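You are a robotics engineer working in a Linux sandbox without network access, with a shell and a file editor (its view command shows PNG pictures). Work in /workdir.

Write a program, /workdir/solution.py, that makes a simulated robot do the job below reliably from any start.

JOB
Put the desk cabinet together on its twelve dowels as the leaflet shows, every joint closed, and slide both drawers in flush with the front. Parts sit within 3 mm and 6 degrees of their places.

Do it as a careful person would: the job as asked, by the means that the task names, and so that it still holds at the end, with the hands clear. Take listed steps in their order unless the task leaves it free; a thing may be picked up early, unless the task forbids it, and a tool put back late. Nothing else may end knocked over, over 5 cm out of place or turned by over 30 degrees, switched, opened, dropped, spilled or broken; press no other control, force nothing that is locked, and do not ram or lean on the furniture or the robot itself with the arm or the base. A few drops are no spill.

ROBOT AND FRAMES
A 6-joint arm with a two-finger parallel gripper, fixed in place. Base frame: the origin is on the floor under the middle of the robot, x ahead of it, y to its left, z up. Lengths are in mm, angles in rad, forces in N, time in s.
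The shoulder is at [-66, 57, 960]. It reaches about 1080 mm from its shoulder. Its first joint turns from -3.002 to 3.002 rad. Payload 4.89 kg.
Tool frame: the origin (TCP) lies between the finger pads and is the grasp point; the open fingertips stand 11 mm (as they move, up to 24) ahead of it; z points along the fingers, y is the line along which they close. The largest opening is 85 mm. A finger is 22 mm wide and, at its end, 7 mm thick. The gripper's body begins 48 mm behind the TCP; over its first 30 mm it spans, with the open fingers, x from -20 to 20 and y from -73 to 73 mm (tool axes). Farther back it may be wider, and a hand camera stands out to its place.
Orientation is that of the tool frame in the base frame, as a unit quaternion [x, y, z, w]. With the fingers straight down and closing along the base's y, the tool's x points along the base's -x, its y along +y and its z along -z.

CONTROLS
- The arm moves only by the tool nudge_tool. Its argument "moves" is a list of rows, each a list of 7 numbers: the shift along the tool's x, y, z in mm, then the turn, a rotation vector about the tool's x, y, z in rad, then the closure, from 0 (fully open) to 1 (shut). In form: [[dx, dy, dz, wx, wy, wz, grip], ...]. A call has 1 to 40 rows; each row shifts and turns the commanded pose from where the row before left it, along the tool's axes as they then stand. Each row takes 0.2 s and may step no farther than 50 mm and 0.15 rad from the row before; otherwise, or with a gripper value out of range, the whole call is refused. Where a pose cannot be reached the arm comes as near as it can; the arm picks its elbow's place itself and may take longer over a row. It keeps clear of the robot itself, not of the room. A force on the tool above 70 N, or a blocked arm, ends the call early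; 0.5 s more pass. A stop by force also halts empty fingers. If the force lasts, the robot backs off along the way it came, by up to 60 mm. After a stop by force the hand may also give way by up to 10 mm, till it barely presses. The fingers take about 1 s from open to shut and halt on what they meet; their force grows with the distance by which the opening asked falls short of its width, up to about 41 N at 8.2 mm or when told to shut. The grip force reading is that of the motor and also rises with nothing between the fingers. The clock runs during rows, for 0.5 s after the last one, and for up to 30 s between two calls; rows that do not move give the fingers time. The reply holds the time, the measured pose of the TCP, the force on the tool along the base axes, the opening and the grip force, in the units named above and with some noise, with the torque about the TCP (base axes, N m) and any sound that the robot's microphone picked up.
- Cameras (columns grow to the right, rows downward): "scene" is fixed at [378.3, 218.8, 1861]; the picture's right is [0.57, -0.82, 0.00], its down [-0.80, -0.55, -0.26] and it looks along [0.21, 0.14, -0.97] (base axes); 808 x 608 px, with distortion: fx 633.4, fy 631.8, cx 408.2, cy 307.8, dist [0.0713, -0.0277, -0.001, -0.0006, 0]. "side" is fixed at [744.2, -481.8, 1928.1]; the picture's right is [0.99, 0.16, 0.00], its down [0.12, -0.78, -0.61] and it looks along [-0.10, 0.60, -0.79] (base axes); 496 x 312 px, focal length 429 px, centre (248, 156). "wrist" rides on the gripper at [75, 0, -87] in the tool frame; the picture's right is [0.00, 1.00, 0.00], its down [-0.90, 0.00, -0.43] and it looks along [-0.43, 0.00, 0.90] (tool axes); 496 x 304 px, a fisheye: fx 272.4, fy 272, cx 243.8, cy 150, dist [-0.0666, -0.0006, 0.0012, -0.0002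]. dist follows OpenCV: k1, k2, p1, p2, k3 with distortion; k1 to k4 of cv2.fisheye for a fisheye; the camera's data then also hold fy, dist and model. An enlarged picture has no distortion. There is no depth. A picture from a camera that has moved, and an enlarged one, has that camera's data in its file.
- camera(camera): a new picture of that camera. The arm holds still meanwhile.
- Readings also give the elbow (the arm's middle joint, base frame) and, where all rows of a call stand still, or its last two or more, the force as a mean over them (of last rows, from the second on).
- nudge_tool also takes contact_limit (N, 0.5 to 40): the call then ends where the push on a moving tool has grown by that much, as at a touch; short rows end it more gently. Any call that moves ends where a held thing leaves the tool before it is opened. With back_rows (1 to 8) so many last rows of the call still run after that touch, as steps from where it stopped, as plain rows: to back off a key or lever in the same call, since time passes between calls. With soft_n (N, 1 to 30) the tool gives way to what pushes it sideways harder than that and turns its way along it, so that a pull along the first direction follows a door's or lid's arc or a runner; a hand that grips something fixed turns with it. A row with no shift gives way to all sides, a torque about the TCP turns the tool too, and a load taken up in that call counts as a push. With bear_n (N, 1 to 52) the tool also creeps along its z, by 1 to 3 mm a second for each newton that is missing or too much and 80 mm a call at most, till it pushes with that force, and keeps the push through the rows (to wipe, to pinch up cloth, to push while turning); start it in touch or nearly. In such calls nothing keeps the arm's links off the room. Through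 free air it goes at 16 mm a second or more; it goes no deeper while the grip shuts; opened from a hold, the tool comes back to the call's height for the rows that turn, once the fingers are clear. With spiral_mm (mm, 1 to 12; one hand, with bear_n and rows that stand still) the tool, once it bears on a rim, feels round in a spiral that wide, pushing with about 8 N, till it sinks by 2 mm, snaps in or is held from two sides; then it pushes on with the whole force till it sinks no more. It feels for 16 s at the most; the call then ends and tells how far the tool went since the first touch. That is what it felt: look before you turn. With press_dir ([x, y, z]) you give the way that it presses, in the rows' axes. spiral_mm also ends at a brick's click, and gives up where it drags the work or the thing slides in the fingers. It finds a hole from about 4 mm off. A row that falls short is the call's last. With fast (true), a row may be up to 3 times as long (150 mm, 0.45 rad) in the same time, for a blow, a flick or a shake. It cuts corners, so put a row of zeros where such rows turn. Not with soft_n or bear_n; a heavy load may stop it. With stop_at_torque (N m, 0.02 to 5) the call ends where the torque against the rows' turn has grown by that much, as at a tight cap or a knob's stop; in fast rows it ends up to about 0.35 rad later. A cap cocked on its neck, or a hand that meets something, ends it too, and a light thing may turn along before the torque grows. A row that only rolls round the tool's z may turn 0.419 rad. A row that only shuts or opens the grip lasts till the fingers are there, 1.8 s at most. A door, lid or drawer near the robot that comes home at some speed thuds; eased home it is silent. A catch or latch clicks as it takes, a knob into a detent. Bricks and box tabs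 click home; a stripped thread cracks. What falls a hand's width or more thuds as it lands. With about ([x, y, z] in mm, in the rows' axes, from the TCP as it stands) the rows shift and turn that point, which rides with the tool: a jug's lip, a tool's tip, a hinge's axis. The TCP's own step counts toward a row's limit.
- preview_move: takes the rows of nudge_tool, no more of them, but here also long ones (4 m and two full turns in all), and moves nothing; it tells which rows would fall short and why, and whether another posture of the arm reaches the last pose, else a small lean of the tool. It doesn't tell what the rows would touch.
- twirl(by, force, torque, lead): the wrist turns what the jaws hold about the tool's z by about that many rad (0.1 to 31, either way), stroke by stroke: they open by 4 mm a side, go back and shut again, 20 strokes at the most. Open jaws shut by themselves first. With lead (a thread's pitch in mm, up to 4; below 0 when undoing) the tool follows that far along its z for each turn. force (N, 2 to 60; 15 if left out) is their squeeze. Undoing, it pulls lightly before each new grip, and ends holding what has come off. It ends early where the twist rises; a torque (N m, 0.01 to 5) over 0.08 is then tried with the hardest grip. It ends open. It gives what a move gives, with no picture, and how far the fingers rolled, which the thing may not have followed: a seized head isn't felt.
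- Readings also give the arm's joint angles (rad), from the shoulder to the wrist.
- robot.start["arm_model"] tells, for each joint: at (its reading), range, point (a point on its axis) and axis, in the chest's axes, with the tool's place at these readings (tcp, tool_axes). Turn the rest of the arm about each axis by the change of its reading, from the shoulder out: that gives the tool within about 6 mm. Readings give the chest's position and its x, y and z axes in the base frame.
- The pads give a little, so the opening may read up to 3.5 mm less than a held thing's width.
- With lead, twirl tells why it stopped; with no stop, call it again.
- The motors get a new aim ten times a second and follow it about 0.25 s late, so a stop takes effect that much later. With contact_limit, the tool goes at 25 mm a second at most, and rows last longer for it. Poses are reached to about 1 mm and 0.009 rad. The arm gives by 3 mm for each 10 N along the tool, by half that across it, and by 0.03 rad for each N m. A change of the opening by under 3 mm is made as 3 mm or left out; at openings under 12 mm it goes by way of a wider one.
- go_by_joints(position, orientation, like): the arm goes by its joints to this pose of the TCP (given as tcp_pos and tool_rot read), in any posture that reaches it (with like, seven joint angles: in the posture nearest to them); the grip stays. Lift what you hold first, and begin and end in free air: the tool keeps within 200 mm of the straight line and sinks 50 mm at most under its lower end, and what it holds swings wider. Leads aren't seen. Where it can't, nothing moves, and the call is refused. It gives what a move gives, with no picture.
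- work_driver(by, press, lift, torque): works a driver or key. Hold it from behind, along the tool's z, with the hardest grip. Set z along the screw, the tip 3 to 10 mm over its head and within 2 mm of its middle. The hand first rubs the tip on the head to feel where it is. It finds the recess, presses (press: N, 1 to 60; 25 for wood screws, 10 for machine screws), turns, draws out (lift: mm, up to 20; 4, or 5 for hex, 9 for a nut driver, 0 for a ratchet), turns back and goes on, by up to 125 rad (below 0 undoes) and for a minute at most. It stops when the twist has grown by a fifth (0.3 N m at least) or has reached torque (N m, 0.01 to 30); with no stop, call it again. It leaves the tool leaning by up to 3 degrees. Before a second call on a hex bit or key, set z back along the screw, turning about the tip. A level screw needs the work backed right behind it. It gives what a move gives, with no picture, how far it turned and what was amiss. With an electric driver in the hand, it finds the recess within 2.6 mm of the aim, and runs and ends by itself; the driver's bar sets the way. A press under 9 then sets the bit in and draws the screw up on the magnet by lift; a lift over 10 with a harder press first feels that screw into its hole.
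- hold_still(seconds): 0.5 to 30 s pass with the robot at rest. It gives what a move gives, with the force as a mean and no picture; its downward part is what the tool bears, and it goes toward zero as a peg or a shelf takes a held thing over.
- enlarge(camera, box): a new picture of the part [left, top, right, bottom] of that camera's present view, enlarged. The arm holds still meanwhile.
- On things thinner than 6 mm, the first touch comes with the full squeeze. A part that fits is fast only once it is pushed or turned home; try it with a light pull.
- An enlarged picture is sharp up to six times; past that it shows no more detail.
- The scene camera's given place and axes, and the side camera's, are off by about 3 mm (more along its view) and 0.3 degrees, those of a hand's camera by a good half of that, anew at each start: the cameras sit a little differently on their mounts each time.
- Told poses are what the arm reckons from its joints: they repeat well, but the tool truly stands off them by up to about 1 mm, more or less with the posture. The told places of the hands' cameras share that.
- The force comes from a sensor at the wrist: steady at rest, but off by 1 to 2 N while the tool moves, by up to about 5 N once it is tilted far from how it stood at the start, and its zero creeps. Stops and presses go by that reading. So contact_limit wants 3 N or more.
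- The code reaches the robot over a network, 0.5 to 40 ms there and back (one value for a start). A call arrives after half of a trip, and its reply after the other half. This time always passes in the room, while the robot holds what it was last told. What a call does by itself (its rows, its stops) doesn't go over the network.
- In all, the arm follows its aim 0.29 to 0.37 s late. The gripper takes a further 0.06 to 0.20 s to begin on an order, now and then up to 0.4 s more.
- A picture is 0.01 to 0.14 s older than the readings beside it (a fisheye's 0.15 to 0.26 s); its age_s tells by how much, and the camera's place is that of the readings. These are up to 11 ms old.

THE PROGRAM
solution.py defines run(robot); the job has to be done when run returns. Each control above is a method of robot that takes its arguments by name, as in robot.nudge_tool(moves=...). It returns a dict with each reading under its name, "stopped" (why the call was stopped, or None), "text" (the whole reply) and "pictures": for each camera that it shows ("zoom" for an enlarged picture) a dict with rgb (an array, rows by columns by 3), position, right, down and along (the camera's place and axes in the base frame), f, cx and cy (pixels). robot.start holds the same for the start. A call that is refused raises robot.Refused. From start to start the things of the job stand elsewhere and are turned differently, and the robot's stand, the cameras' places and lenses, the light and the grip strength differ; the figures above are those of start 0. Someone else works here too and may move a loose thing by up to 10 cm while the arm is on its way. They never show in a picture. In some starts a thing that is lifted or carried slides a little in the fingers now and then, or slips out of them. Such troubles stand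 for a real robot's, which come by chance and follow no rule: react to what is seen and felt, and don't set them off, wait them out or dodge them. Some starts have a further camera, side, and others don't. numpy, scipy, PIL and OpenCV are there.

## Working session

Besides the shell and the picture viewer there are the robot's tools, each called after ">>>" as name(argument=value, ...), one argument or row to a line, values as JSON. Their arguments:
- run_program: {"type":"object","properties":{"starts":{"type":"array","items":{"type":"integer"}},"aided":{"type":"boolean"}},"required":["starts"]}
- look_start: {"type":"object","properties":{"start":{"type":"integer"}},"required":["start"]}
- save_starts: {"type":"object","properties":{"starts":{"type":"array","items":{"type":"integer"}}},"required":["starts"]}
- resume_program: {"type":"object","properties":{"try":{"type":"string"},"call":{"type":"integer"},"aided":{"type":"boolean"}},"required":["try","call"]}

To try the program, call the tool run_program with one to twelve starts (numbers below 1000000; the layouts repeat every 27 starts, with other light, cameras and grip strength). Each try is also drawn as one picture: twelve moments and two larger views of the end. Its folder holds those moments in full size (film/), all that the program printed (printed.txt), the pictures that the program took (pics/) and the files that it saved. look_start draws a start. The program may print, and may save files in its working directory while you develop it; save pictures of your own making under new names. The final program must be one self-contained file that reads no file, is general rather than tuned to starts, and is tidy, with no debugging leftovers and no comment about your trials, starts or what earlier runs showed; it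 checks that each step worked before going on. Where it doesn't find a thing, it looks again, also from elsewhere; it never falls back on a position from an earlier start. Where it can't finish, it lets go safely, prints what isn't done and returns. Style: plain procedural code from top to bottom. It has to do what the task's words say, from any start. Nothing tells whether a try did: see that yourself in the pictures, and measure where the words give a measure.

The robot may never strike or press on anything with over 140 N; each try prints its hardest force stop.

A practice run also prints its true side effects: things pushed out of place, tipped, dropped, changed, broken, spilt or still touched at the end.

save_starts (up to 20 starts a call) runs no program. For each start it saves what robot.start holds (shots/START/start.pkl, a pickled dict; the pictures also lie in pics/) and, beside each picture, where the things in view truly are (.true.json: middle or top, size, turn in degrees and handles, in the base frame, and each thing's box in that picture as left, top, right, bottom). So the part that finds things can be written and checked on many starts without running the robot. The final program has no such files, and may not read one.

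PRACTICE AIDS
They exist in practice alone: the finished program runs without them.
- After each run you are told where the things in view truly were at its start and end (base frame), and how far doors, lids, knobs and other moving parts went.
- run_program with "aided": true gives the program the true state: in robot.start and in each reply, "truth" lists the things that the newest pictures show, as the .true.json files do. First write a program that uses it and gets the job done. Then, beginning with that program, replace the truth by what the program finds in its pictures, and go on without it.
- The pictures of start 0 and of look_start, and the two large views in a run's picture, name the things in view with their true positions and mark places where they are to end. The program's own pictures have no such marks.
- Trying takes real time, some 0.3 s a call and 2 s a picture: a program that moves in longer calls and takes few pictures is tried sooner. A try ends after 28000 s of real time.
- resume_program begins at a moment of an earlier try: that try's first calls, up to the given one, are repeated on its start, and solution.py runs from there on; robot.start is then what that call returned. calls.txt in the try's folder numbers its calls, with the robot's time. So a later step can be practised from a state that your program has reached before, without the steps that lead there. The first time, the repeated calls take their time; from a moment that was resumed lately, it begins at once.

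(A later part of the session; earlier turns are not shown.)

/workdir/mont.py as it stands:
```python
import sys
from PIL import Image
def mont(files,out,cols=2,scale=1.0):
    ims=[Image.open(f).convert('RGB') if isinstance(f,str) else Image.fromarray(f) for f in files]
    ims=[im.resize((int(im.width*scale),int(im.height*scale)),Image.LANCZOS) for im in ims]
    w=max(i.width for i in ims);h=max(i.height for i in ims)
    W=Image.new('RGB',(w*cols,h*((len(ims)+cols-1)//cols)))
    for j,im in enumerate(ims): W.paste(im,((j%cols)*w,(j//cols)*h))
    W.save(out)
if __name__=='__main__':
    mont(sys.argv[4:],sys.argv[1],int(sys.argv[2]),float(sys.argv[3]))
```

>>> run_program(
  starts=[3,1,5,0],
)

```text
start 3: the program ran to its end; ended at 1005 s after 590 calls; force stops 0; side effects: none; picture: runs/020_start3/film.png
truly, at the start (base frame, mm): cabinet base middle [690.0, 381.0, 750.0], turned 36.0 degrees; beech dowel middle [369.0, 531.0, 762.0], turned -24.0 degrees; beech dowel middle [405.0, 515.0, 762.0], turned -24.0 degrees; beech dowel middle [442.0, 499.0, 762.0], turned -24.0 degrees; beech dowel middle [479.0, 483.0, 762.0], turned -24.0 degrees; beech dowel middle [385.0, 568.0, 762.0], turned -24.0 degrees; beech dowel middle [421.0, 552.0, 762.0], turned -24.0 degrees; beech dowel middle [458.0, 536.0, 762.0], turned -24.0 degrees; beech dowel middle [495.0, 520.0, 762.0], turned -24.0 degrees; beech dowel middle [401.0, 605.0, 762.0], turned -24.0 degrees; beech dowel middle [437.0, 589.0, 762.0], turned -24.0 degrees; beech dowel middle [474.0, 573.0, 762.0], turned -24.0 degrees; beech dowel middle [511.0, 557.0, 762.0], turned -24.0 degrees; cabinet upright middle [805.0, 263.0, 770.0], turned -54.0 degrees; cabinet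 upright middle [847.0, 166.0, 770.0], turned -63.0 degrees; cabinet upright middle [870.0, 26.0, 770.0], turned -122.0 degrees
truly, at the end (base frame, mm): cabinet base middle [689.0, 381.0, 750.0], turned 35.0 degrees; cabinet upright middle [688.0, 382.0, 791.0], turned -144.0 degrees; cabinet upright middle [601.0, 319.0, 791.0], turned -144.0 degrees; cabinet upright middle [777.0, 444.0, 791.0], turned -145.0 degrees; thin back panel middle [613.0, 395.0, 786.0], turned 35.0 degrees; yellow drawer middle [658.0, 332.0, 790.0], turned 35.0 degrees; thin back panel middle [701.0, 459.0, 786.0], turned 35.0 degrees; teal drawer middle [742.0, 401.0, 790.0], turned 35.0 degrees; cabinet top middle [689.0, 381.0, 843.0], turned -144.0 degrees; leaflet middle [983.0, 627.0, 873.0], turned -37.0 degrees; slotted holder middle [973.0, 54.0, 751.0], turned -19.0 degrees; dowel block middle [440.0, 544.0, 749.0], turned -24.0 degrees
[955] drawer: the teal drawer stands -4.0 mm off the front
[972] drawer: the teal drawer stands -4.1 mm off the front
[988] drawer: the teal drawer stands -4.3 mm off the front
[1005] drawer: the teal drawer stands -4.4 mm off the front
[1005] Not done: drawer

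start 1: the program ran to its end; ended at 509 s after 297 calls; force stops 0; side effects: ch back0 is still touched; picture: runs/020_start1/film.png
truly, at the start (base frame, mm): cabinet base middle [730.0, 465.0, 750.0], turned -43.0 degrees; beech dowel middle [389.0, 541.0, 762.0], turned -46.0 degrees; beech dowel middle [417.0, 512.0, 762.0], turned -46.0 degrees; beech dowel middle [445.0, 483.0, 762.0], turned -46.0 degrees; beech dowel middle [473.0, 454.0, 762.0], turned -46.0 degrees; beech dowel middle [418.0, 568.0, 762.0], turned -46.0 degrees; beech dowel middle [446.0, 540.0, 762.0], turned -46.0 degrees; beech dowel middle [474.0, 511.0, 762.0], turned -46.0 degrees; beech dowel middle [501.0, 482.0, 762.0], turned -46.0 degrees; beech dowel middle [447.0, 596.0, 762.0], turned -46.0 degrees; beech dowel middle [475.0, 567.0, 762.0], turned -46.0 degrees; beech dowel middle [502.0, 539.0, 762.0], turned -46.0 degrees; beech dowel middle [530.0, 510.0, 762.0], turned -46.0 degrees; cabinet upright middle [686.0, 213.0, 770.0], turned -149.0 degrees; cabinet upright middle [820.0, 155.0, 770.0], turned -51.0 degrees; cabinet upright middle [706.0, 303.0, 770.0], turned -138.0 degrees
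truly, at the end (base frame, mm): cabinet base middle [727.0, 474.0, 750.0], turned -37.0 degrees; beech dowel middle [752.0, 505.0, 764.0], turned -71.0 degrees; beech dowel middle [703.0, 442.0, 764.0], turned -71.0 degrees; beech dowel middle [664.0, 571.0, 766.0], turned -25.0 degrees; beech dowel middle [616.0, 507.0, 765.0], turned -25.0 degrees; beech dowel middle [418.0, 568.0, 762.0], turned -46.0 degrees; beech dowel middle [446.0, 540.0, 762.0], turned -46.0 degrees; beech dowel middle [816.0, 460.0, 770.0], turned -121.0 degrees; beech dowel middle [779.0, 390.0, 770.0], turned -119.0 degrees; beech dowel middle [447.0, 596.0, 762.0], turned -46.0 degrees; beech dowel middle [475.0, 567.0, 762.0], turned -46.0 degrees; beech dowel middle [502.0, 539.0, 762.0], turned -46.0 degrees; beech dowel middle [530.0, 510.0, 762.0], turned -46.0 degrees; cabinet upright middle [728.0, 474.0, 791.0], turned -38.0 degrees; cabinet upright middle [774.0, 438.0, 770.0], turned -120.0 degrees; cabinet upright middle [638.0, 541.0, 792.0], turned -37.0 degrees
[455] back panel: the back panel 2 did not go in
[469] back panel: the base is not where it was seen
[483] back panel: the base is not where it was seen
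[509] back panel: the base is not where it was seen
[509] Not done: back panel, back panel, put the rack back, upper dowel, upper dowel, upper dowel, upper dowel, upper dowel, upper dowel, top, drawer, drawer

start 5: the program ran to its end; ended at 395 s after 246 calls; force stops 0; side effects: none; picture: runs/020_start5/film.png
truly, at the start (base frame, mm): cabinet base middle [744.0, 427.0, 750.0], turned 135.0 degrees; beech dowel middle [413.0, 524.0, 762.0], turned -47.0 degrees; beech dowel middle [440.0, 495.0, 762.0], turned -47.0 degrees; beech dowel middle [467.0, 466.0, 762.0], turned -47.0 degrees; beech dowel middle [494.0, 436.0, 762.0], turned -47.0 degrees; beech dowel middle [442.0, 552.0, 762.0], turned -47.0 degrees; beech dowel middle [470.0, 522.0, 762.0], turned -47.0 degrees; beech dowel middle [497.0, 493.0, 762.0], turned -47.0 degrees; beech dowel middle [524.0, 463.0, 762.0], turned -47.0 degrees; beech dowel middle [472.0, 579.0, 762.0], turned -47.0 degrees; beech dowel middle [499.0, 549.0, 762.0], turned -47.0 degrees; beech dowel middle [526.0, 520.0, 762.0], turned -47.0 degrees; beech dowel middle [553.0, 490.0, 762.0], turned -47.0 degrees; cabinet upright middle [931.0, -66.0, 770.0], turned -126.0 degrees; cabinet upright middle [834.0, 236.0, 770.0], turned 126.0 degrees; cabinet upright middle [831.0, 132.0, 770.0], turned -40.0 degrees
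truly, at the end (base frame, mm): cabinet base middle [743.0, 426.0, 750.0], turned 136.0 degrees; beech dowel middle [442.0, 552.0, 762.0], turned -47.0 degrees; beech dowel middle [470.0, 522.0, 762.0], turned -47.0 degrees; beech dowel middle [639.0, 473.0, 764.0], turned -38.0 degrees; beech dowel middle [695.0, 530.0, 764.0], turned -34.0 degrees; beech dowel middle [472.0, 579.0, 762.0], turned -47.0 degrees; beech dowel middle [499.0, 549.0, 762.0], turned -47.0 degrees; beech dowel middle [526.0, 520.0, 762.0], turned -47.0 degrees; beech dowel middle [553.0, 490.0, 762.0], turned -47.0 degrees; cabinet upright middle [954.0, -45.0, 749.0], turned 145.0 degrees; cabinet upright middle [744.0, 426.0, 791.0], turned 136.0 degrees; cabinet upright middle [821.0, 351.0, 791.0], turned -44.0 degrees; thin back panel middle [944.0, 56.0, 780.0], turned -64.0 degrees; yellow drawer middle [978.0, 329.0, 769.0], turned -25.0 degrees; thin back panel middle [988.0, 78.0, 780.0], turned -64.0 degrees; teal drawer middle [1052.0, 216.0, 769.0], turned -51.0 degrees
[325] outer upright: the arm stopped in row 4: the held thing left the tool; the commanded pose is now the measured one
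[374] outer upright: no way was found to take the upright 3
[381] outer upright: no way was found to take the upright 3
[388] outer upright: no way was found to take the upright 3
[395] outer upright: no way was found to take the upright 3
[395] Not done: outer upright, make room for the drawers, back panel, back panel, put the rack back, upper dowel, upper dowel, upper dowel, upper dowel, upper dowel, upper dowel, top, drawer, drawer

start 0: the program ran to its end; ended at 913 s after 549 calls; force stops 0; side effects: none; picture: runs/020_start0/film.png
truly, at the start (base frame, mm): cabinet base middle [684.0, 550.0, 750.0], turned 41.0 degrees; beech dowel middle [372.0, 603.0, 762.0], turned -57.0 degrees; beech dowel middle [394.0, 570.0, 762.0], turned -57.0 degrees; beech dowel middle [416.0, 536.0, 762.0], turned -57.0 degrees; beech dowel middle [438.0, 503.0, 762.0], turned -57.0 degrees; beech dowel middle [405.0, 625.0, 762.0], turned -57.0 degrees; beech dowel middle [427.0, 592.0, 762.0], turned -57.0 degrees; beech dowel middle [449.0, 558.0, 762.0], turned -57.0 degrees; beech dowel middle [471.0, 525.0, 762.0], turned -57.0 degrees; beech dowel middle [439.0, 647.0, 762.0], turned -57.0 degrees; beech dowel middle [461.0, 614.0, 762.0], turned -57.0 degrees; beech dowel middle [483.0, 580.0, 762.0], turned -57.0 degrees; beech dowel middle [505.0, 547.0, 762.0], turned -57.0 degrees; cabinet upright middle [775.0, 267.0, 770.0], turned -30.0 degrees; cabinet upright middle [579.0, 408.0, 770.0], turned 61.0 degrees; cabinet upright middle [1025.0, 124.0, 770.0], turned 132.0 degrees
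truly, at the end (base frame, mm): cabinet base middle [614.0, 510.0, 750.0], turned 59.0 degrees; cabinet upright middle [559.0, 417.0, 791.0], turned -120.0 degrees; cabinet upright middle [613.0, 511.0, 791.0], turned 60.0 degrees; cabinet upright middle [669.0, 604.0, 791.0], turned 59.0 degrees; thin back panel middle [540.0, 490.0, 786.0], turned 59.0 degrees; yellow drawer middle [603.0, 455.0, 790.0], turned 59.0 degrees; thin back panel middle [594.0, 584.0, 786.0], turned 60.0 degrees; teal drawer middle [659.0, 547.0, 790.0], turned 59.0 degrees; cabinet top middle [614.0, 511.0, 843.0], turned -120.0 degrees
[299] bring the cabinet within reach: the cabinet did not follow
[913] The cabinet is together and both drawers are in.
```

```bash
cd /workdir/runs; for r in 020_start3 020_start1 020_start5 020_start0; do grep "=== step" $r/log.txt | tail -1; done; echo; grep -v "check\|found" 020_start1/log.txt | cut -c1-220 | sed -n '1,12p;/step 7/,$p'
```

```text
[866] === step 23 drawer (54.0,) real 1253 cpu 19
[378] === step 12 back panel (-54.0,) real 399 cpu 11
[366] === step 10 outer upright (108.0,) real 340 cpu 12
[829] === step 23 drawer (54.0,) real 991 cpu 20

[0] === step 0 find the parts () real 0 cpu 0
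[20] cal [729.1 463.9 741.2] [  -0.6    1.2 -741.6] 0.97
[24] cal [730.9 465.1 741.2] [   5.6    0.5 -741.7] 0.91
[28] cal [730.3 466.5 741.9] [   0.2    0.8 -741.8] 0.98
[33] cal [730.2 464.7 741.8] [   6.4    1.9 -740.4] 0.95
[38] cal [728.1 465.3 741. ] [   0.3    2.  -741.9] 0.97
[41] cal [729.1 466.4 741.4] [  -2.     2.4 -741.5] 0.97
[41] calibrated [729.6 465.6 740.2] -42.45012882872482 [0.8 0.1 1.5] [ 0.5  0.8 -0.4] rms 0.3747067823858613
[41] === step 1 lower dowel (-108.0, -40.0, False) real 34 cpu 7
[41] pick dowel 9 lean 0 room 5.6 [ 0.  0. 41.] False
[47]   look dowel block [ 0.4 -2.   0.5] 8 0.83
[47]   seat dowel 9 [-0.1 -0.3  0. ] [0.7 0.1 0. ] 0.79
[255] === step 7 middle upright (0,) real 226 cpu 10
[255] pick upright 1 lean 0 room 8.0 [ 0.   0.  58.9] False
[264]   look upright 1 [ 1.7 -1.  -0.2] 7 0.97
[268]   gripped 17.9 [0.1 1.1 1. ]
[276]   in hand upright 1 [-0.4  0.2  0.2] [ 0.6  2.1 -2.3] [0.94]
[276]   look base [-0.1 -0.   0.1] -2 0.84
[281]   lowered -0.4 [0.4 0.6]
[288]   touch -0.22
[290]        press -0.12 [-1.2  0.3 19.2]
[290]   pressed -0.22
[291] === step 8 bring the cabinet within reach (False,) real 261 cpu 11
[291] === step 9 outer upright (-108.0,) real 261 cpu 11
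[291] pick upright 2 lean 0 room 8.0 [ 0.   0.  58.9] False
[300]   look upright 2 [ 1.1 -1.1 -0.2] 6 0.97
[305]   gripped 17.9 [-0.1  0.6  0.4]
[312]   in hand upright 2 [-0.2  0.2  0.3] [ 0.4  2.2 -1.4] [0.94]
[312]   look base [ 0.   0.6 -0.2] -1 0.8
[315]   lowered 17.0 [ 0.7 -0.2]
[334]      mv {'bear_n': 10, 'spiral_mm': 3, 'press_dir': [0.005666036581594352, -0.00044993344558087305, 0.9999838466642099]} p [648.2 536.4 818.9] F [ 3.7 -5.6  6.6] M [-0.24, -0.33, -0.13] w 17.9 the tool went since t
[335]   lowered -1.3 [-0.1  0.3]
[342]   touch -0.12
[344]        press -0.12 [-0.8 -0.6 19.4]
[345]   pressed 0.28
[345] === step 10 outer upright (108.0,) real 356 cpu 11
[345] pick upright 3 lean 0 room 8.0 [ 0.   0.  58.9] False
[352]   look upright 3 [ 1.7 -0.4 -0.1] 5 0.97
[357]   gripped 17.9 [-0.8  0.   0.8]
[361]   in hand upright 3 [-0.1  0.3  0.3] [ 0.8  1.  -0.7] [0.95]
[361]   look base [-1.7 -0.1 -1.2] -4 0.53
[361]   look base [-1.6 -1.8  0.2] -6 0.76
[366]   lowered -0.2 [0.1 0.3]
[372]   touch -0.02
[374]        press 0.08 [-1.   0.4 18.1]
[376]        press 0.08 [ 0.7  2.2 28.2]
[377]   pressed -0.02
[378] === step 11 make room for the drawers (True,) real 399 cpu 11
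[378] === step 12 back panel (-54.0,) real 399 cpu 11
[378] pick back panel 2 lean 0 room 7.9 [ 0.   0.  68.9] False
[387]   look rack [ 0.8 -0.2  0.9] 4 0.43
[387]   look rack [3.  0.3 0.2] 6 0.93
[387]   seat back panel 2 [-0.1  0.1  0.1] [-1.4 -1.8  0.6] 0.93
[391]   gripped 3.9 [-0.5  1.  -0.1]
[397]   in hand back panel 2 [-2.3  0.2  3.3] [ -1.7 -11.1   0.3] [0.77, 0.93]
[397]   look base [ 0.5 -0.1 -1.1] 4 0.83
[397]   seat upright 2 [-0.4 -0.  -0.1] [-3.6  2.6  3.5] 0.94
[397]   seat upright 1 [-0.6 -0.5 -0.1] [ 1.4  2.3 -1.1] 0.92
[400]   lowered 70.4 [0.1 0. ]
[417]      mv {'bear_n': 10, 'spiral_mm': 3, 'press_dir': [-0.010284482255459757, 0.0016720299776255625, 0.999945715396836]} p [724.4 541.1 885.4] F [-0.1 -0.8  7.4] M [0.03, 0.19, 0.05] w 3.9 the tool went since the fir
[422]   lowered 21.0 [0.2 0.9]
[424]        press 18.51 [0.9 0.4 4. ]
[425]        press 15.91 [1.3 0.6 5.1]
[427]        press 15.71 [1.  0.1 8.7]
[428]   in hand back panel 2 [ 3.8 -0.1 -8.8] [ -0.9 124.1   1.4] [0.56, 0.76]
[431]   in hand back panel 2 [ 0.2 -0.3  0.3] [ 9.2  3.6 -0.5] [0.76, 0.75]
[431]   look base [-0.3  0.1 -0.2] -6 0.31
[431]   look base [-0.7  2.7  0.2] -7 0.36
[431]   look base [-1.8 12.1  0.2] 111 0.7
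[431]   seat upright 2 [0.5 0.1 0.3] [13.5 -0.4 -1.1] 0.98
[431]   seat upright 1 [ 0.1  2.4 -0.1] [1.1 1.7 1.9] 0.94
[438]   lowered 28.4 [-1.9  0.6]
[440]        press 28.45 [-0.2 -1.   8.1]
[440]   in hand back panel 2 [0.1 0.  0.1] [-2.5  3.   2.1] [0.78, 0.78]
[444]   in hand back panel 2 [-0.1 -0.1 -0.1] [ 4.9 -0.4  0.2] [0.74, 0.73]
[444]   look base [-0.2  0.4  0. ] 0 0.64
[444]   look base [-0.2  0.4  0. ] 0 0.64
[444]   seat upright 2 [0.3 1.7 0.2] [-1.2 -2.2 -0.4] 0.49
[444]   seat upright 1 [ 0.1  0.3 -0. ] [0.5 0.9 1.1] 0.93
[450]   lowered 28.6 [-1.8  1.2]
[452]        press 28.44 [0.9 1.2 7.6]
[453]        press 28.54 [ 0.8 -0.1  9.4]
[454]   in hand back panel 2 [-0.1 -0.  -0.1] [-3.7 -0.4  0.7] [0.8, 0.83]
[455] !!!! back panel: the back panel 2 did not go in
[469]   in hand back panel 2 [-0.1 -0.   0.1] [ 4.3 -1.1 -0.2] [0.76, 0.73]
[469]   look base [ 0.5 -1.1 -0.6] -2 0.6
[469]   look base [ 0.5 -1.1 -0.6] -2 0.6
[469]   look base [ 0.5 -1.1 -0.6] -2 0.6
[469] !!!! back panel: the base is not where it was seen
[483]   in hand back panel 2 [-0.3 -0.1  0.2] [ 1.3 -3.8  3.7] [0.76, 0.74]
[483]   look base [ 0.4 -1.  -0.5] -2 0.62
[483]   look base [ 0.4 -0.9 -0.4] -1 0.61
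[483]   look base [ 0.4 -0.9 -0.4] -1 0.61
[483] !!!! back panel: the base is not where it was seen
[496]   in hand back panel 2 [ 0.1 -0.   0. ] [ 1.3 -3.8 -0.2] [0.78, 0.74]
[496]   look base [ 0.5 -0.9 -0.4] -1 0.63
[496]   look base [ 0.5 -0.9 -0.4] -1 0.63
[496]   seat upright 2 [ 0.2 -0.1  0.2] [ 5.  -2.1  0.2] 0.57
[496]   seat upright 1 [-0.2 -0.5 -0. ] [1.5 0.3 0.7] 0.89
[503]   lowered 31.7 [0.5 0.1]
[505]        press 31.62 [0.5 0.3 8.4]
[506]   in hand back panel 2 [-0.  -0.  -0.1] [-1.7 -4.1  2.1] [0.76, 0.75]
[509]   in hand back panel 2 [ 0.2 -0.1  0.2] [-0.5  0.8  1.9] [0.75, 0.78]
[509]   look base [-0.6  0.4 -0.4] -3 0.61
[509]   look base [-0.6  0.4 -0.4] -3 0.61
[509]   look base [-0.6  0.4 -0.4] -3 0.61
[509] !!!! back panel: the base is not where it was seen
[509] !!!! Not done: back panel, back panel, put the rack back, upper dowel, upper dowel, upper dowel, upper dowel, upper dowel, upper dowel, top, drawer, drawer
```

View /workdir/runs/020_start1/film.png

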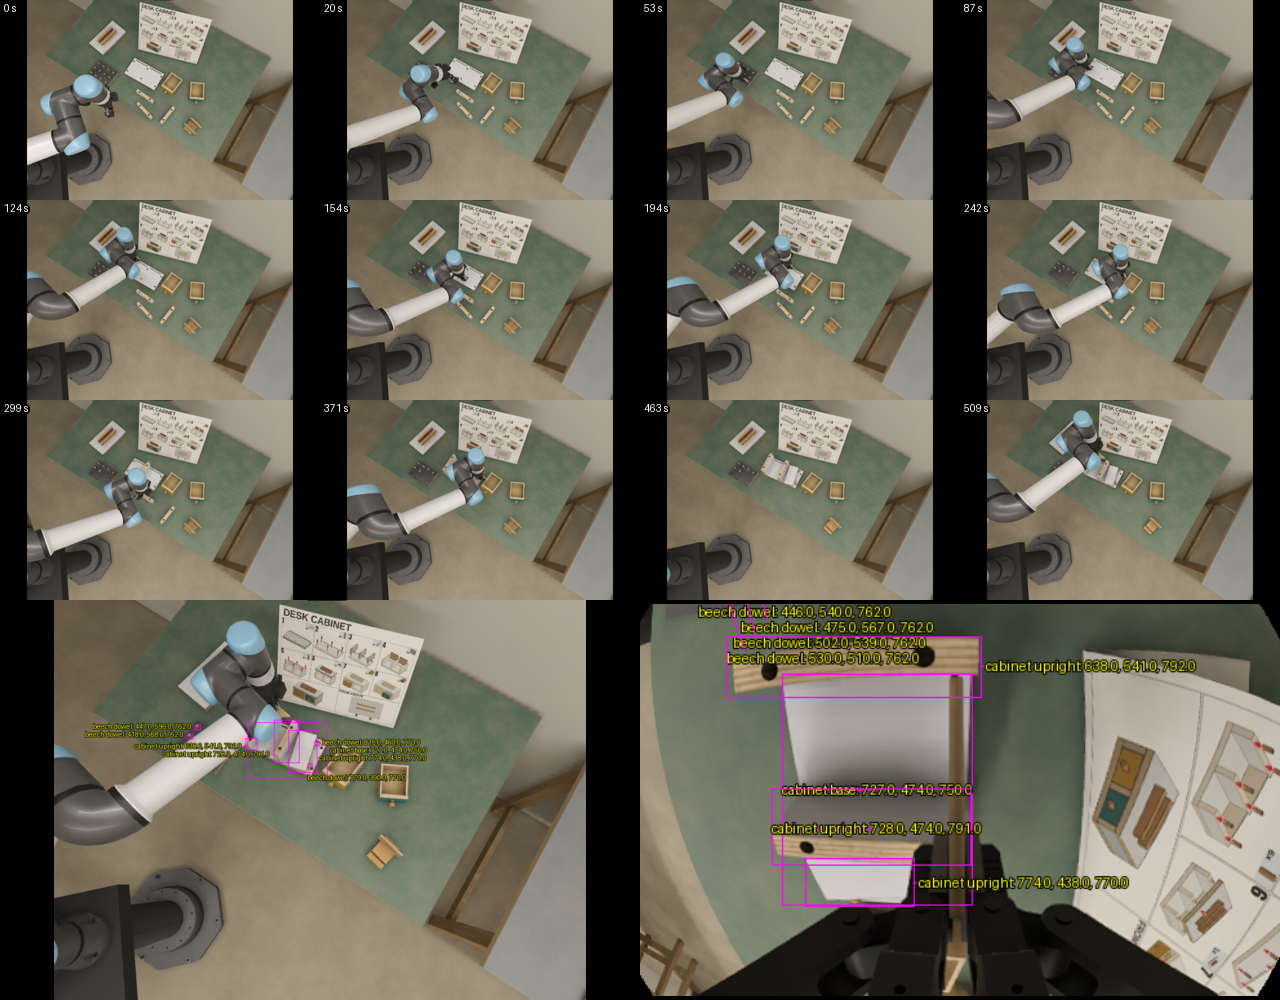

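```bash
cd /workdir; R=runs/020_start1; ls $R/*.jpg | tail -32 | head -20; python3 mont.py pics/a.png 4 0.55 $R/f031[12]* $R/f036[01]* $R/f038[67]* $R/f039[67]* $R/f042* $R/f043[01]* $R/f044[34]*;  grep "mv" $R/log.txt | cut -c100-500
```

```text
runs/020_start1/f0211_015_base.jpg
runs/020_start1/f0231_016_dowel_block.jpg
runs/020_start1/f0241_017_held_dowel_6.jpg
runs/020_start1/f0241_018_base.jpg
runs/020_start1/f0263_019_upright_1.jpg
runs/020_start1/f0276_020_held_upright_1.jpg
runs/020_start1/f0276_021_base.jpg
runs/020_start1/f0300_022_upright_2.jpg
runs/020_start1/f0312_023_held_upright_2.jpg
runs/020_start1/f0312_024_base.jpg
runs/020_start1/f0352_025_upright_3.jpg
runs/020_start1/f0361_026_held_upright_3.jpg
runs/020_start1/f0361_027_base.jpg
runs/020_start1/f0386_028_rack.jpg
runs/020_start1/f0397_029_held_back_panel_2.jpg
runs/020_start1/f0397_030_base.jpg
runs/020_start1/f0427_031_held_back_panel_2.jpg
runs/020_start1/f0430_032_held_back_panel_2.jpg
runs/020_start1/f0430_033_base.jpg
runs/020_start1/f0440_034_held_back_panel_2.jpg
63, 0.9999834534614693]} p [624.  508.8 791.2] F [-0.4 -3.6  7.3] M [-0.2, -0.01, -0.04] w 9.9 the tool went since the first touch: [0.1, -0.6, -7.5]
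231178, 0.999997195918308]} p [677.4 566.6 790.2] F [-0.2  4.3  8.2] M [-0.06, 0.02, 0.04] w 9.9 the tool went since the first touch: [0.3, 0.0, -7.9]
87305, 0.9999838466642099]} p [648.2 536.4 818.9] F [ 3.7 -5.6  6.6] M [-0.24, -0.33, -0.13] w 17.9 the tool went since the first touch: [-2.0, -1.2, -1.2]
5625, 0.999945715396836]} p [724.4 541.1 885.4] F [-0.1 -0.8  7.4] M [0.03, 0.19, 0.05] w 3.9 the tool went since the first touch: [0.2, -0.1, -9.2]
```

View /workdir/pics/a.png

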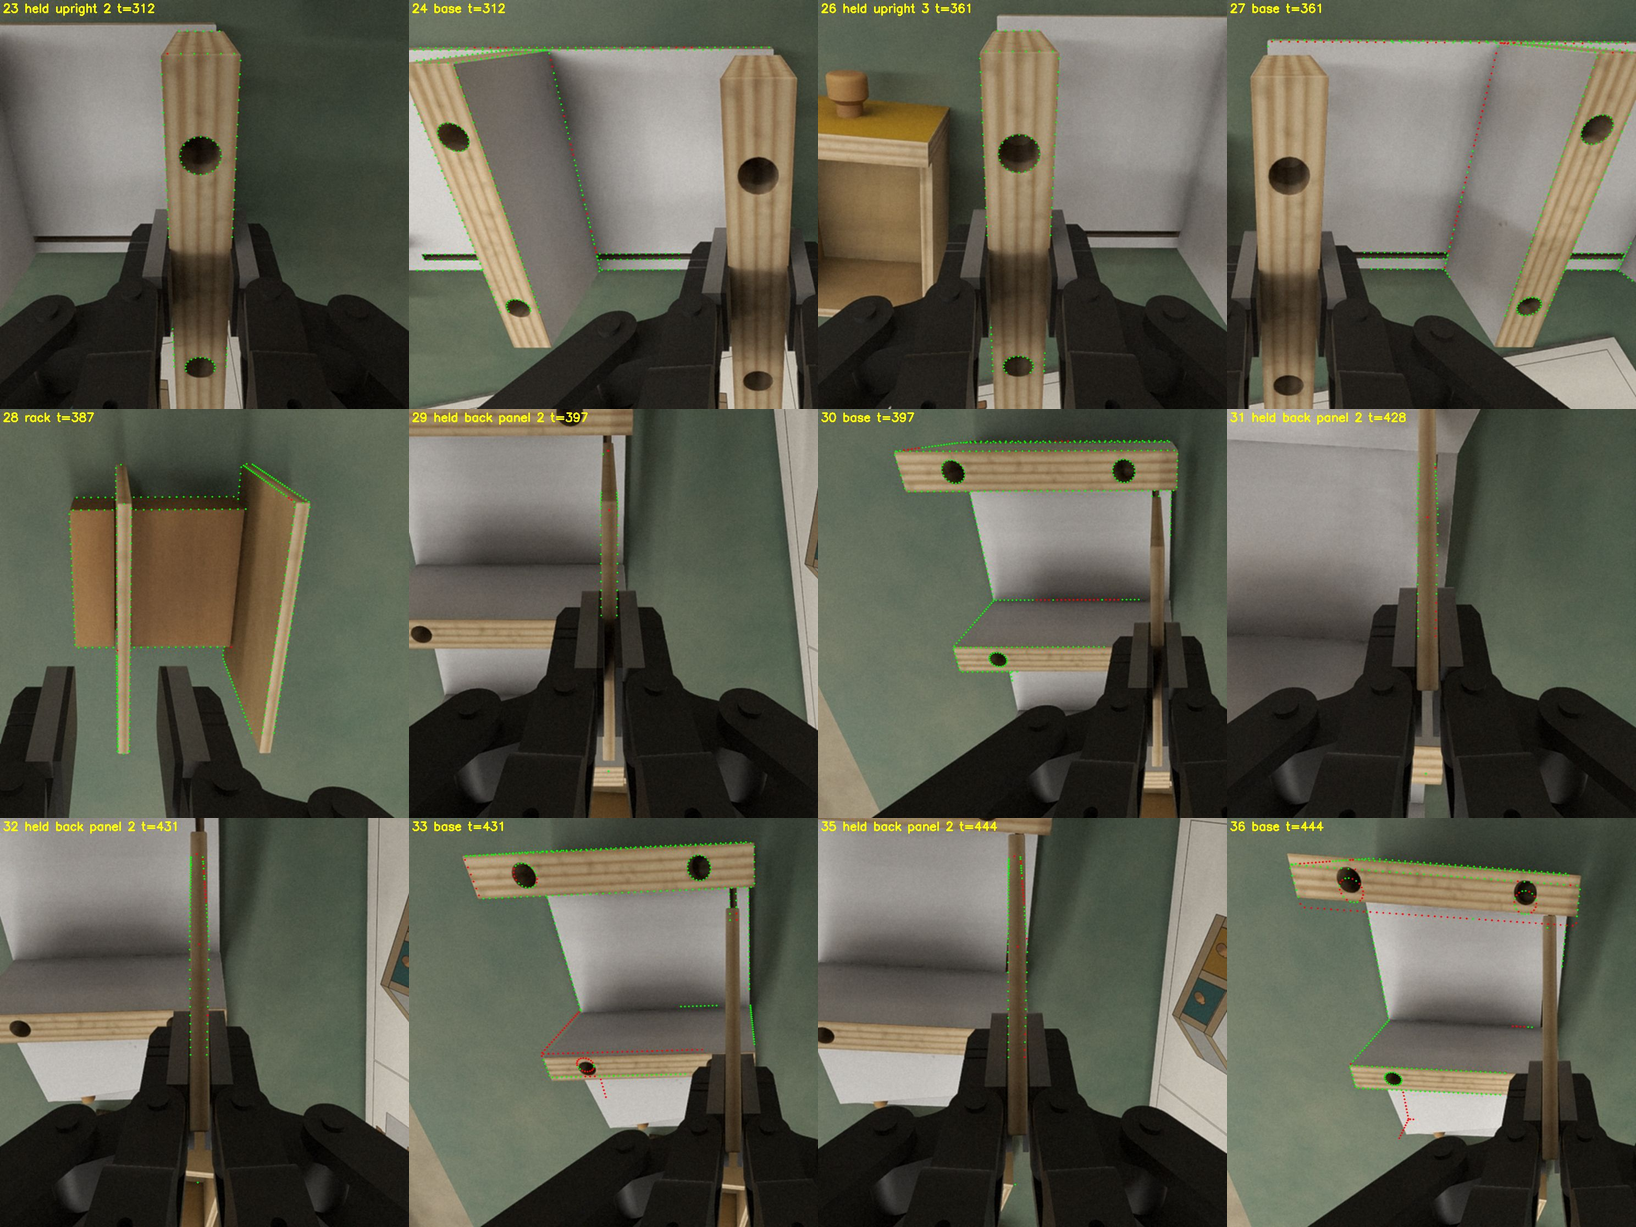

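```bash
cd /workdir/runs; grep -v "check\|found\|seat dowel\|gripped\|pick\|look dowel" 020_start1/log.txt | cut -c1-120 | sed -n '/step 1 /,/step 7/p'; echo; echo START3; grep -v "check\|found" 020_start3/log.txt | cut -c1-160 | sed -n '/step 21/,$p' | head -70
```

```text
[41] === step 1 lower dowel (-108.0, -40.0, False) real 34 cpu 7
[56]   in hand dowel 9 [-0.   0.3 -0.1] [-4.9 -2.1  0. ] [0.95]
[56]   look base [ 0.2  0.  -0.3] -2 0.96
[58]   lowered 8.5 [0.2 0. ]
[76]      mv {'bear_n': 10, 'spiral_mm': 3, 'press_dir': [0.0029877612174582196, 0.004915901359891463, 0.999983453461469
[77]   lowered -0.2 [0.4 0.4]
[83]   touch 3.48
[85]        press 0.68 [-1.   0.1 14.4]
[87]        press -0.52 [-2.3 -0.3 33.3]
[88]   pressed 0.18
[89] === step 2 lower dowel (-108.0, 40.0, False) real 81 cpu 7
[104]   in hand dowel 10 [0.  0.2 0.1] [0.9 1.1 0. ] [0.93]
[104]   look base [-0.  -1.  -0.1] 4 0.88
[106]   lowered 8.9 [ 0.1 -0.3]
[124]      mv {'bear_n': 10, 'spiral_mm': 3, 'press_dir': [-0.0021812364623389423, -0.0009221512983231178, 0.99999719591
[124]   lowered -1.0 [0. 0.]
[131]   touch 2.28
[133]        press -0.12 [-0.5  0.3 15.5]
[134]   pressed -0.02
[134] === step 3 lower dowel (0.0, -40.0, False) real 127 cpu 8
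[150]   in hand dowel 11 [0.  0.2 0.2] [ 1.   3.7 -0. ] [0.97]
[150]   look base [-0.5 -0.6  0.2] -11 0.89
[153]   lowered -1.6 [ 0.3 -0.1]
[160]   touch -0.02
[162]        press -0.22 [-2.   0.1 20. ]
[163]   pressed -0.02
[163] === step 4 lower dowel (0.0, 40.0, False) real 151 cpu 9
[181]   in hand dowel 12 [0.  0.2 0.2] [ 0.3  2.7 -0. ] [0.93]
[181]   look base [0.1 0.2 0.1] 1 0.85
[184]   lowered -1.8 [-0.3 -0.1]
[191]   touch 0.08
[193]        press -0.02 [-0.7 -0.4 18.8]
[194]   pressed 0.08
[195] === step 5 lower dowel (108.0, -40.0, False) real 176 cpu 9
[211]   in hand dowel 5 [0.  0.2 0.1] [-0.2 -3.2 -0. ] [0.85]
[211]   look base [-0.2 -0.4  0.1] 1 0.89
[214]   lowered -1.7 [-0.   0.5]
[221]   touch -0.42
[223]        press -0.52 [-1.5  0.4 18.8]
[224]   pressed -0.42
[225] === step 6 lower dowel (108.0, 40.0, False) real 201 cpu 10
[242]   in hand dowel 6 [0.  0.2 0.6] [-0.1  3.  -0. ] [0.87]
[242]   look base [0.2 0.2 0.2] 1 0.83
[245]   lowered -1.3 [ 0.1 -0.3]
[252]   touch 0.08
[254]        press -0.02 [-1.4  0.2 18.5]
[254]   pressed 0.08
[255] === step 7 middle upright (0,) real 226 cpu 10

START3
[754] === step 21 top () real 1015 cpu 17
[754] pick top lean 0 room 8.4 [ 0.   0.  43.8] False
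[762]   look top [ 1.  -0.6 -0. ] 5 0.84
[767]   gripped 44.0 [ 0.6 -0.3  0.4]
[773]   in hand top [-0.4 -0.2 -0.1] [-3.6 -0.7 -0.5] [0.85, 0.85]
[773]   look base [ 0.6  0.6 -0.6] 2 0.85
[778]   lowered 11.3 [0.2 0.4]
[791]      mv {'bear_n': 10, 'spiral_mm': 3, 'press_dir': [-0.004153280738510568, 0.0036228526997154117, 0.9999848124833816]} p [690.1 381.1 864.9] F [ 1.   0.3
[792]   lowered -0.3 [0. 0.]
[802]   touch -0.41
[804]        press -0.31 [-2.6  0.7 22.7]
[805]   pressed -0.41
[813]   touch -0.41
[815]        press -0.31 [-0.6  1.1 18.5]
[816]   pressed -0.41
[816] === step 22 drawer (-54.0,) real 1202 cpu 18
[821]   look drawer 1 [-0.8  0.5 -0.4] 5 0.91
[821] front colour 0.9148488
[821] pick yellow drawer lean 0 room 3.1 [  0.  -51.5  68. ] False
[827]   look yellow drawer [-0.  -0.9  0.1] -1 0.97
[831]   gripped 12.0 [ 0.5 -0.2  0.6]
[838]   in hand yellow drawer [-0.1 -0.2 -0.2] [-2.7  0.6 -1.4] [0.97]
[838]   look base [-0.3  0.5 -0.5] -5 0.74
[838]   look base [-0.3  0.5 -0.5] -5 0.75
[846]   drawer depth 77.6 [ 1.  -0.2 -1.2]
[856]   look base [-1.  -0.4 -0.6] 2 0.79
[856]   seat yellow drawer [ 0.2  0.5 -0.4] [ 2.6 -0.   0.5] 0.95
[856]   proud 37.15
[866]   look base [ 0.5 -0.8 -0. ] 8 0.83
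[866]   seat yellow drawer [ 0.4 -0.1 -0.2] [ 4.5  1.6 -5. ] 0.95
[866]   proud 0.35
[866] === step 23 drawer (54.0,) real 1253 cpu 19
[873] move teal drawer from [1030.3  191.6  740.4] to [920.  180.  740.4] 90
[873] pick teal drawer lean 20 room 8.0 [  8.2 -51.5  66.6] False
[881]   look teal drawer [-0.6  0.2  0.1] 4 0.95
[886]   gripped 12.0 [0.3 0.1 0.4]
[893]   in hand teal drawer [-0.3 -0.1 -0.4] [-0.7  2.6 -2.7] [0.93]
[898] pick teal drawer lean 0 room 3.1 [  0.  -51.5  68. ] False
[908]   look teal drawer [ 0.5 -0.6  0.4] 1 0.97
[912]   gripped 12.0 [0.  0.  1.5]
[918]   in hand teal drawer [-0.1 -0.2 -0.1] [-3.6  1.6 -1.1] [0.97]
[918]   look base [ 0.7  0.6 -0.1] -6 0.77
[918]   look base [-0.5 -0.2 -0.2] -7 0.85
[921]   drawer depth 0.3 [ 1.  -0.1 -1.4]
[923]   in hand teal drawer [ 0. -0. -0.] [ 0.5 -0.1 -0.6] [0.97]
[923]   look base [-0.4 -0.1 -0.2] 6 0.82
[926]   drawer depth 0.8 [ 0.9 -0.2 -1.3]
[927]   in hand teal drawer [ 0. -0.  0.] [ 0.3 -0.1 -0.4] [0.97]
[927]   look base [-0.2  0.1 -0.2] 2 0.8
[935]   drawer depth 77.1 [ 1.9  0.7 -1.2]
[946]   look base [-0.8  0.6 -0.5] 4 0.66
[946]   look base [-1.3  0.6 -0.8] 5 0.66
[946]   seat teal drawer [ 0.   0.3 -0.5] [ 3.5  0.2 -5.1] 0.92
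[946]   proud 37.91
[955]   look base [ 1.5 -0.3 -0. ] -2 0.63
[955]   look base [ 1.5 -0.3 -0. ] -2 0.63
[955]   seat teal drawer [ 1.5  4.1 -0. ] [ 0.7 -0.2 -2.7] 0.95
[955]   proud -3.99
[955] !!!! drawer: the teal drawer stands -4.0 mm off the front
[972]   look base [ 0.2 -0.2 -0.1] -2 0.67
[972]   look base [ 0.2 -0.2 -0.1] -2 0.67
[972]   seat teal drawer [ 0.2  0.1 -0. ] [ 0.5  0.1 -0.9] 0.94
[972]   proud -4.07
[972] !!!! drawer: the teal drawer stands -4.1 mm off the front
[988]   look base [-0.3 -0.   0. ] -2 0.66
[988]   look base [-0.3 -0.   0. ] -2 0.66
[988]   seat teal drawer [ 0.1  0.2 -0. ] [ 0.4 -0.1  1. ] 0.95
[988]   proud -4.31
[988] !!!! drawer: the teal drawer stands -4.3 mm off the front
[1005]   look base [-0.  -0.2  0.1] -1 0.66
```

```bash
cd /workdir/runs; echo START5; grep -v "check" 020_start5/log.txt | cut -c1-250 | sed -n '/step 9/,$p' | head -50; echo START0;  grep -v "check\|found" 020_start0/log.txt | cut -c1-180 | sed -n '/step 7/,/step 15/p;/step 21/,$p'
```

```text
START5
[311] === step 9 outer upright (-108.0,) real 286 cpu 10
[311] pick upright 2 lean 0 room 8.0 [ 0.   0.  58.9] False
[318]   look upright 2 [-1.6 -0.1 -0.3] 10 0.95
[323]   gripped 17.8 [ 0.  -0.1  0.3]
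[325]      mv {} p [908.9 -38.4 897.6] F [ 0.1  0.3 -0.3] M [-0.01, 0.0, 0.0] w 0.0 stopped in row 4: the held thing left the tool; the commanded pose is now the measured one
[325] !!!! outer upright: the arm stopped in row 4: the held thing left the tool; the commanded pose is now the measured one
[333]   found upright 2 [832.4 133.3 739.8] 50 0.93
[333] pick upright 2 lean 0 room 8.0 [ 0.   0.  58.9] False
[340]   look upright 2 [-1.1 -0.7  0.1] 4 0.95
[344]   gripped 17.8 [ 0.  -0.5  0.5]
[349]   in hand upright 2 [0.1 0.3 0.2] [ 0.8  1.9 -3.3] [0.94]
[349]   look base [-0.3 -0.3  0.4] 3 0.72
[349]   look base [-0.3 -0.3  0.4] 3 0.72
[354]   lowered -0.0 [-0.5  0.3]
[360]   touch 0.31
[362]        press 0.41 [-2.4  0.5 17.1]
[364]        press 0.41 [-0.4 -0.3 27.2]
[365]   pressed 0.31
[366] === step 10 outer upright (108.0,) real 340 cpu 12
[374] !!!! outer upright: no way was found to take the upright 3
[381] !!!! outer upright: no way was found to take the upright 3
[388] !!!! outer upright: no way was found to take the upright 3
[395] !!!! outer upright: no way was found to take the upright 3
[395] !!!! Not done: outer upright, make room for the drawers, back panel, back panel, put the rack back, upper dowel, upper dowel, upper dowel, upper dowel, upper dowel, upper dowel, top, drawer, drawer
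START0
[236] === step 7 middle upright (0,) real 191 cpu 10
[236] pick upright 2 lean 0 room 8.0 [ 0.   0.  58.9] False
[244]   look upright 2 [-0.1 -1.7 -0.5] -14 0.63
[244]   look upright 2 [-0.4 -2.2 -0.4] 1 0.97
[249]   gripped 18.0 [-0.1  0.1 -0.3]
[254]   in hand upright 2 [-0.5 -0.1  0.4] [-0.2 -3.5  2.5] [0.94]
[254]   look base [-0.4 -0.1 -0.1] 1 0.86
[258]   lowered -0.5 [-0.2  0.2]
[265]   touch 0.18
[267]        press 0.28 [ 1.4  0.5 17.6]
[269]        press 0.28 [-1.2 -1.1 28.8]
[270]   pressed 0.18
[271] === step 8 bring the cabinet within reach (False,) real 227 cpu 11
[278] slide cabinet [-40. -40.   0.] 19.999999999999986
[278] pick upright 2 lean 0 room 8.0 [ 0.   0.  58.9] False
[284]   look base [ 0.   0.2 -0.3] 1 0.87
[284]   seat upright 2 [ 0.9  0.5 -0.3] [-0.5 -3.   3.1] 0.96
[288]   gripped 18.0 [-0.4 -0.6 -0.6]
[294]   look base [ 1.4  0.1 -0.3] -28 0.83
[299] !!!! bring the cabinet within reach: the cabinet did not follow
[309] slide cabinet [-20.   0.   0.] -7.450923781129138e-16
[309] pick upright 2 lean 0 room 8.0 [ 0.   0.  58.9] False
[314]   look base [-0.1 -0.   0.1] 1 0.87
[314]   seat upright 2 [-0.3  0.3 -0. ] [-0.4  0.2 -1.5] 0.95
[319]   gripped 18.0 [ 0.1  0.3 -0.1]
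[323]   look base [ 2.1  0.6 -0.1] -2 0.81
[327] === step 9 outer upright (-108.0,) real 283 cpu 12
[327] pick upright 1 lean 0 room 8.0 [ 0.   0.  58.9] False
[332]   look upright 1 [-0.8 -1.2 -0.1] 5 0.95
[337]   gripped 18.0 [-0.4 -0.8  0.2]
[344]   in hand upright 1 [0.2 0.1 0.2] [ 0.1 -2.2 -0.2] [0.95]
[344]   look base [ 0.  -0.1  0.5] 1 0.89
[348]   lowered -0.0 [-0.5  0.2]
[356]   touch -0.12
[358]        press -0.02 [-3.2 -1.6 22.7]
[359]   pressed -0.12
[360] === step 10 outer upright (108.0,) real 318 cpu 13
[360] pick upright 3 lean 20 room 8.0 [-8.2  0.  57.5] False
[368]   look upright 3 [-1.5 -0.5  0. ] 9 0.95
[373]   gripped 18.0 [-0.6 -1.1  0.7]
[381]   in hand upright 3 [ 0.2 -0.1 -0.3] [ 0.1 -4.6  1.5] [0.88]
[381]   look base [-0.2 -0.2 -0.5] -1 0.89
[385]   lowered 0.1 [ 0.6 -0. ]
[394]   touch 0.28
[396]        press 0.48 [-1.4 -0.7 18.3]
[398]        press 0.38 [-0.4  0.2 28. ]
[399]   pressed 0.28
[400] === step 11 make room for the drawers (True,) real 363 cpu 13
[407] slide cabinet [-20.   0.   0.] -4.757496055434392e-16
[407] pick upright 2 lean 0 room 8.0 [ 0.   0.  58.9] False
[412]   look base [ 0.   0.5 -0. ] -3 0.89
[412]   seat upright 2 [-0.1  0.2  0. ] [-0.2 -2.   2.8] 0.95
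[417]   gripped 18.0 [-0.4  0.3 -0.1]
[421]   look base [ 2.4  1.2 -0.2] 3 0.74
[421]   look base [ 2.6  1.3 -0.3] 3 0.75
[425] === step 12 back panel (-54.0,) real 395 cpu 14
[425] pick back panel 2 lean 0 room 7.9 [ 0.   0.  68.9] False
[429]   look rack [-0.1 -0.7  1.3] -16 0.39
[429]   look rack [-0.1 -1.7 -0.2] 9 0.94
[429]   seat back panel 2 [-0.   0.1 -0. ] [-3.2 -1.  -1.2] 0.98
[434]   gripped 4.0 [ 0.1 -0.1 -0.2]
[443]   in hand back panel 2 [-0.5  0.  -0.1] [-0.8  5.1  0.3] [0.96]
[443]   look base [0.1 0.3 0.3] 7 0.81
[443]   seat upright 1 [ 0.2 -0.3 -0.1] [-8.8  4.1  3.1] 0.87
[443]   seat upright 2 [-0.7 -0.5 -0. ] [-0.7 -0.5 -5.2] 0.99
[452]   lowered -0.3 [-0.3  0.4]
[459]   touch 0.28
[461]        press 0.08 [-0.8 -1.6 19.5]
[463]        press 0.08 [ 0.6  0.6 19. ]
[463]   pressed 0.18
[464] === step 13 back panel (54.0,) real 439 cpu 14
[464] pick back panel 1 lean 0 room 7.9 [ 0.   0.  68.9] False
[474]   look rack [-0.1 -0.  -0.4] -1 0.94
[474]   seat back panel 1 [ 0.1  0.3 -0. ] [-1.  -0.6 -1.1] 0.97
[478]   gripped 4.0 [-0.4 -0.5 -0.5]
[487]   in hand back panel 1 [-0.4  0.  -0. ] [-0.9  5.4  0.4] [0.96]
[487]   look base [ 0.5 -0.  -0.7] -7 0.85
[487]   seat upright 2 [ 0.5  0.4 -0.2] [ 0.7 -1.1  4.4] 0.94
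[487]   seat upright 3 [ 0.5 -0.6  0. ] [ 0.5  1.4 -0.8] 0.98
[496]   lowered 8.2 [-0.   0.5]
[498]        press 3.04 [-0.3  0.5 -0.3]
[500]        press -0.06 [-1.5 -1.4  2. ]
[509]   touch 0.08
[510]        press -0.12 [-1.2 -1.6 17. ]
[511]   pressed 0.08
[512] === step 14 put the rack back () real 498 cpu 15
[512] === step 15 upper dowel (-108.0, -40.0, True) real 498 cpu 15
[727] === step 21 top () real 791 cpu 19
[727] pick top lean 10 room 6.9 [-25.8   0.   43.4] False
[734]   look top [-0.9 -1.5  0.1] -4 0.78
[734]   look top [-0.9 -1.5  0.1] -4 0.78
[738]   gripped 43.9 [-0.5 -1.2  0.6]
[744]   in hand top [0.  0.  0.1] [-3.8 -1.3 -0.3] [0.86]
[744]   look base [-0.7  0.4  0.6] -2 0.87
[749]   lowered -0.3 [-0.1  0.1]
[758]   touch 0.28
[760]        press 0.38 [-0.5  0.5 22.7]
[762]        press 0.28 [-2.  -0.1 39.1]
[763]   pressed 0.28
[771]   touch 0.28
[773]        press 0.38 [-1.2 -1.3 18.5]
[775]        press 0.38 [-1.1  2.1 36.5]
[776]   pressed 0.28
[777] === step 22 drawer (-54.0,) real 939 cpu 19
[783]   look drawer 2 [-1.3  0.1 -0.3] 1 0.87
[783] front colour 0.8836665
[783] pick yellow drawer lean 0 room 3.3 [  0.  -51.5  68. ] False
[788]   look yellow drawer [-0.5 -1.3  0.2] -2 0.95
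[793]   gripped 11.9 [-1.   0.3  0.4]
[800]   in hand yellow drawer [-0.3  0.  -0.1] [-1.8 -2.6  0.2] [0.93]
[800]   look base [-1.3 -0.4 -0.9] 9 0.72
[800]   look base [-2.4  0.3 -0.3] 11 0.66
[808]   drawer depth 77.9 [ 0.2 -0.4 -1.3]
[820]   look base [ 1.4  0.5 -0.6] -14 0.78
[820]   seat yellow drawer [-0.5  0.9 -0.3] [ 4.1 -3.4 10.6] 0.89
[820]   proud 36.48
[829]   look base [ 0.5 -0.7 -0.4] 3 0.78
[829]   seat yellow drawer [ 0.6  0.6 -0.6] [ 10.3   0.  -10.8] 0.91
[829]   proud -0.49
[829] === step 23 drawer (54.0,) real 991 cpu 20
[836] move teal drawer from [997.2 320.6 740.5] to [880.  300.  740.5] 120
[836] pick teal drawer lean 20 room 8.0 [ -8.2 -51.5  66.6] False
[844]   look teal drawer [-0.2  0.9 -0. ] -2 0.69
[844]   look teal drawer [-2.3 -1.1  0.2] -2 0.91
[849]   gripped 11.9 [-0.8  0.7 -0.6]
[858]   in hand teal drawer [-0.2  0.1 -0.4] [-2.4 -1.7 -0.1] [0.89]
[863] pick teal drawer lean 10 room 3.3 [ -4.2 -51.5  70.6] False
[868]   look teal drawer [ 0.8 -0.2 -0.2] -4 0.9
[873]   gripped 11.9 [-0.6 -1.2  0.5]
[879]   in hand teal drawer [ 0.   0.1 -0.1] [1.5 0.6 1. ] [0.9]
[879]   look base [-0.1 -0.3  0.2] 2 0.71
[879]   look base [-0.1 -0.3  0.2] 2 0.71
[887]   drawer depth 78.2 [-0.5 -1.5 -1.1]
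[898]   look base [-0.2  0.4 -0.2] -6 0.76
[898]   look base [-0.2  0.4 -0.2] -6 0.76
[898]   seat teal drawer [-0.8  0.6 -0.4] [ 4.2 -1.4  4.3] 0.85
[898]   proud 36.52
[907]   look base [ 0.6  0.1 -0.3] 2 0.73
[907]   look base [ 0.6  0.1 -0.3] 2 0.73
[907]   seat teal drawer [ 0.3 -0.5 -0.5] [ 8.1 -0.6 -7.9] 0.93
[907]   proud 0.81
[913] !!!! The cabinet is together and both drawers are in.
```

```bash
cd /workdir; R=runs/020_start3; python3 mont.py pics/a.png 3 0.75 $R/f083*base* $R/f085[56]*base* $R/f091[78]*base* $R/f092[67]*base* $R/f094[56]*base* $R/f095[45]*base*; sed -n '/^\[325\]/,/^\[333\] pick/p' runs/020_start5/log.txt | cut -c1-150
```

```text
[325]      mv {} p [908.9 -38.4 897.6] F [ 0.1  0.3 -0.3] M [-0.01, 0.0, 0.0] w 0.0 stopped in row 4: the held thing left the tool; the commanded pose
[325] !!!! outer upright: the arm stopped in row 4: the held thing left the tool; the commanded pose is now the measured one
[333]   check leaflet [-0.1  0.4  1.1] 0.99
[333]   check top [ 0.  -0.1  2. ] 0.82
[333]   check base [-0.   1.6  3.4] 0.86
[333]   check drawer 1 [-0.   0.5  0.9] 0.95
[333]   check drawer 2 [-0.2  0.8  1.3] 0.92
[333]   check dowel block [-0.2  1.5  2.3] 0.86
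[333]   check rack [ 0.  -0.   1.6] 0.86
[333]   check upright 3 [-0.  -0.2 -0. ] 0.95
[333]   found upright 2 [832.4 133.3 739.8] 50 0.93
[333] pick upright 2 lean 0 room 8.0 [ 0.   0.  58.9] False
```

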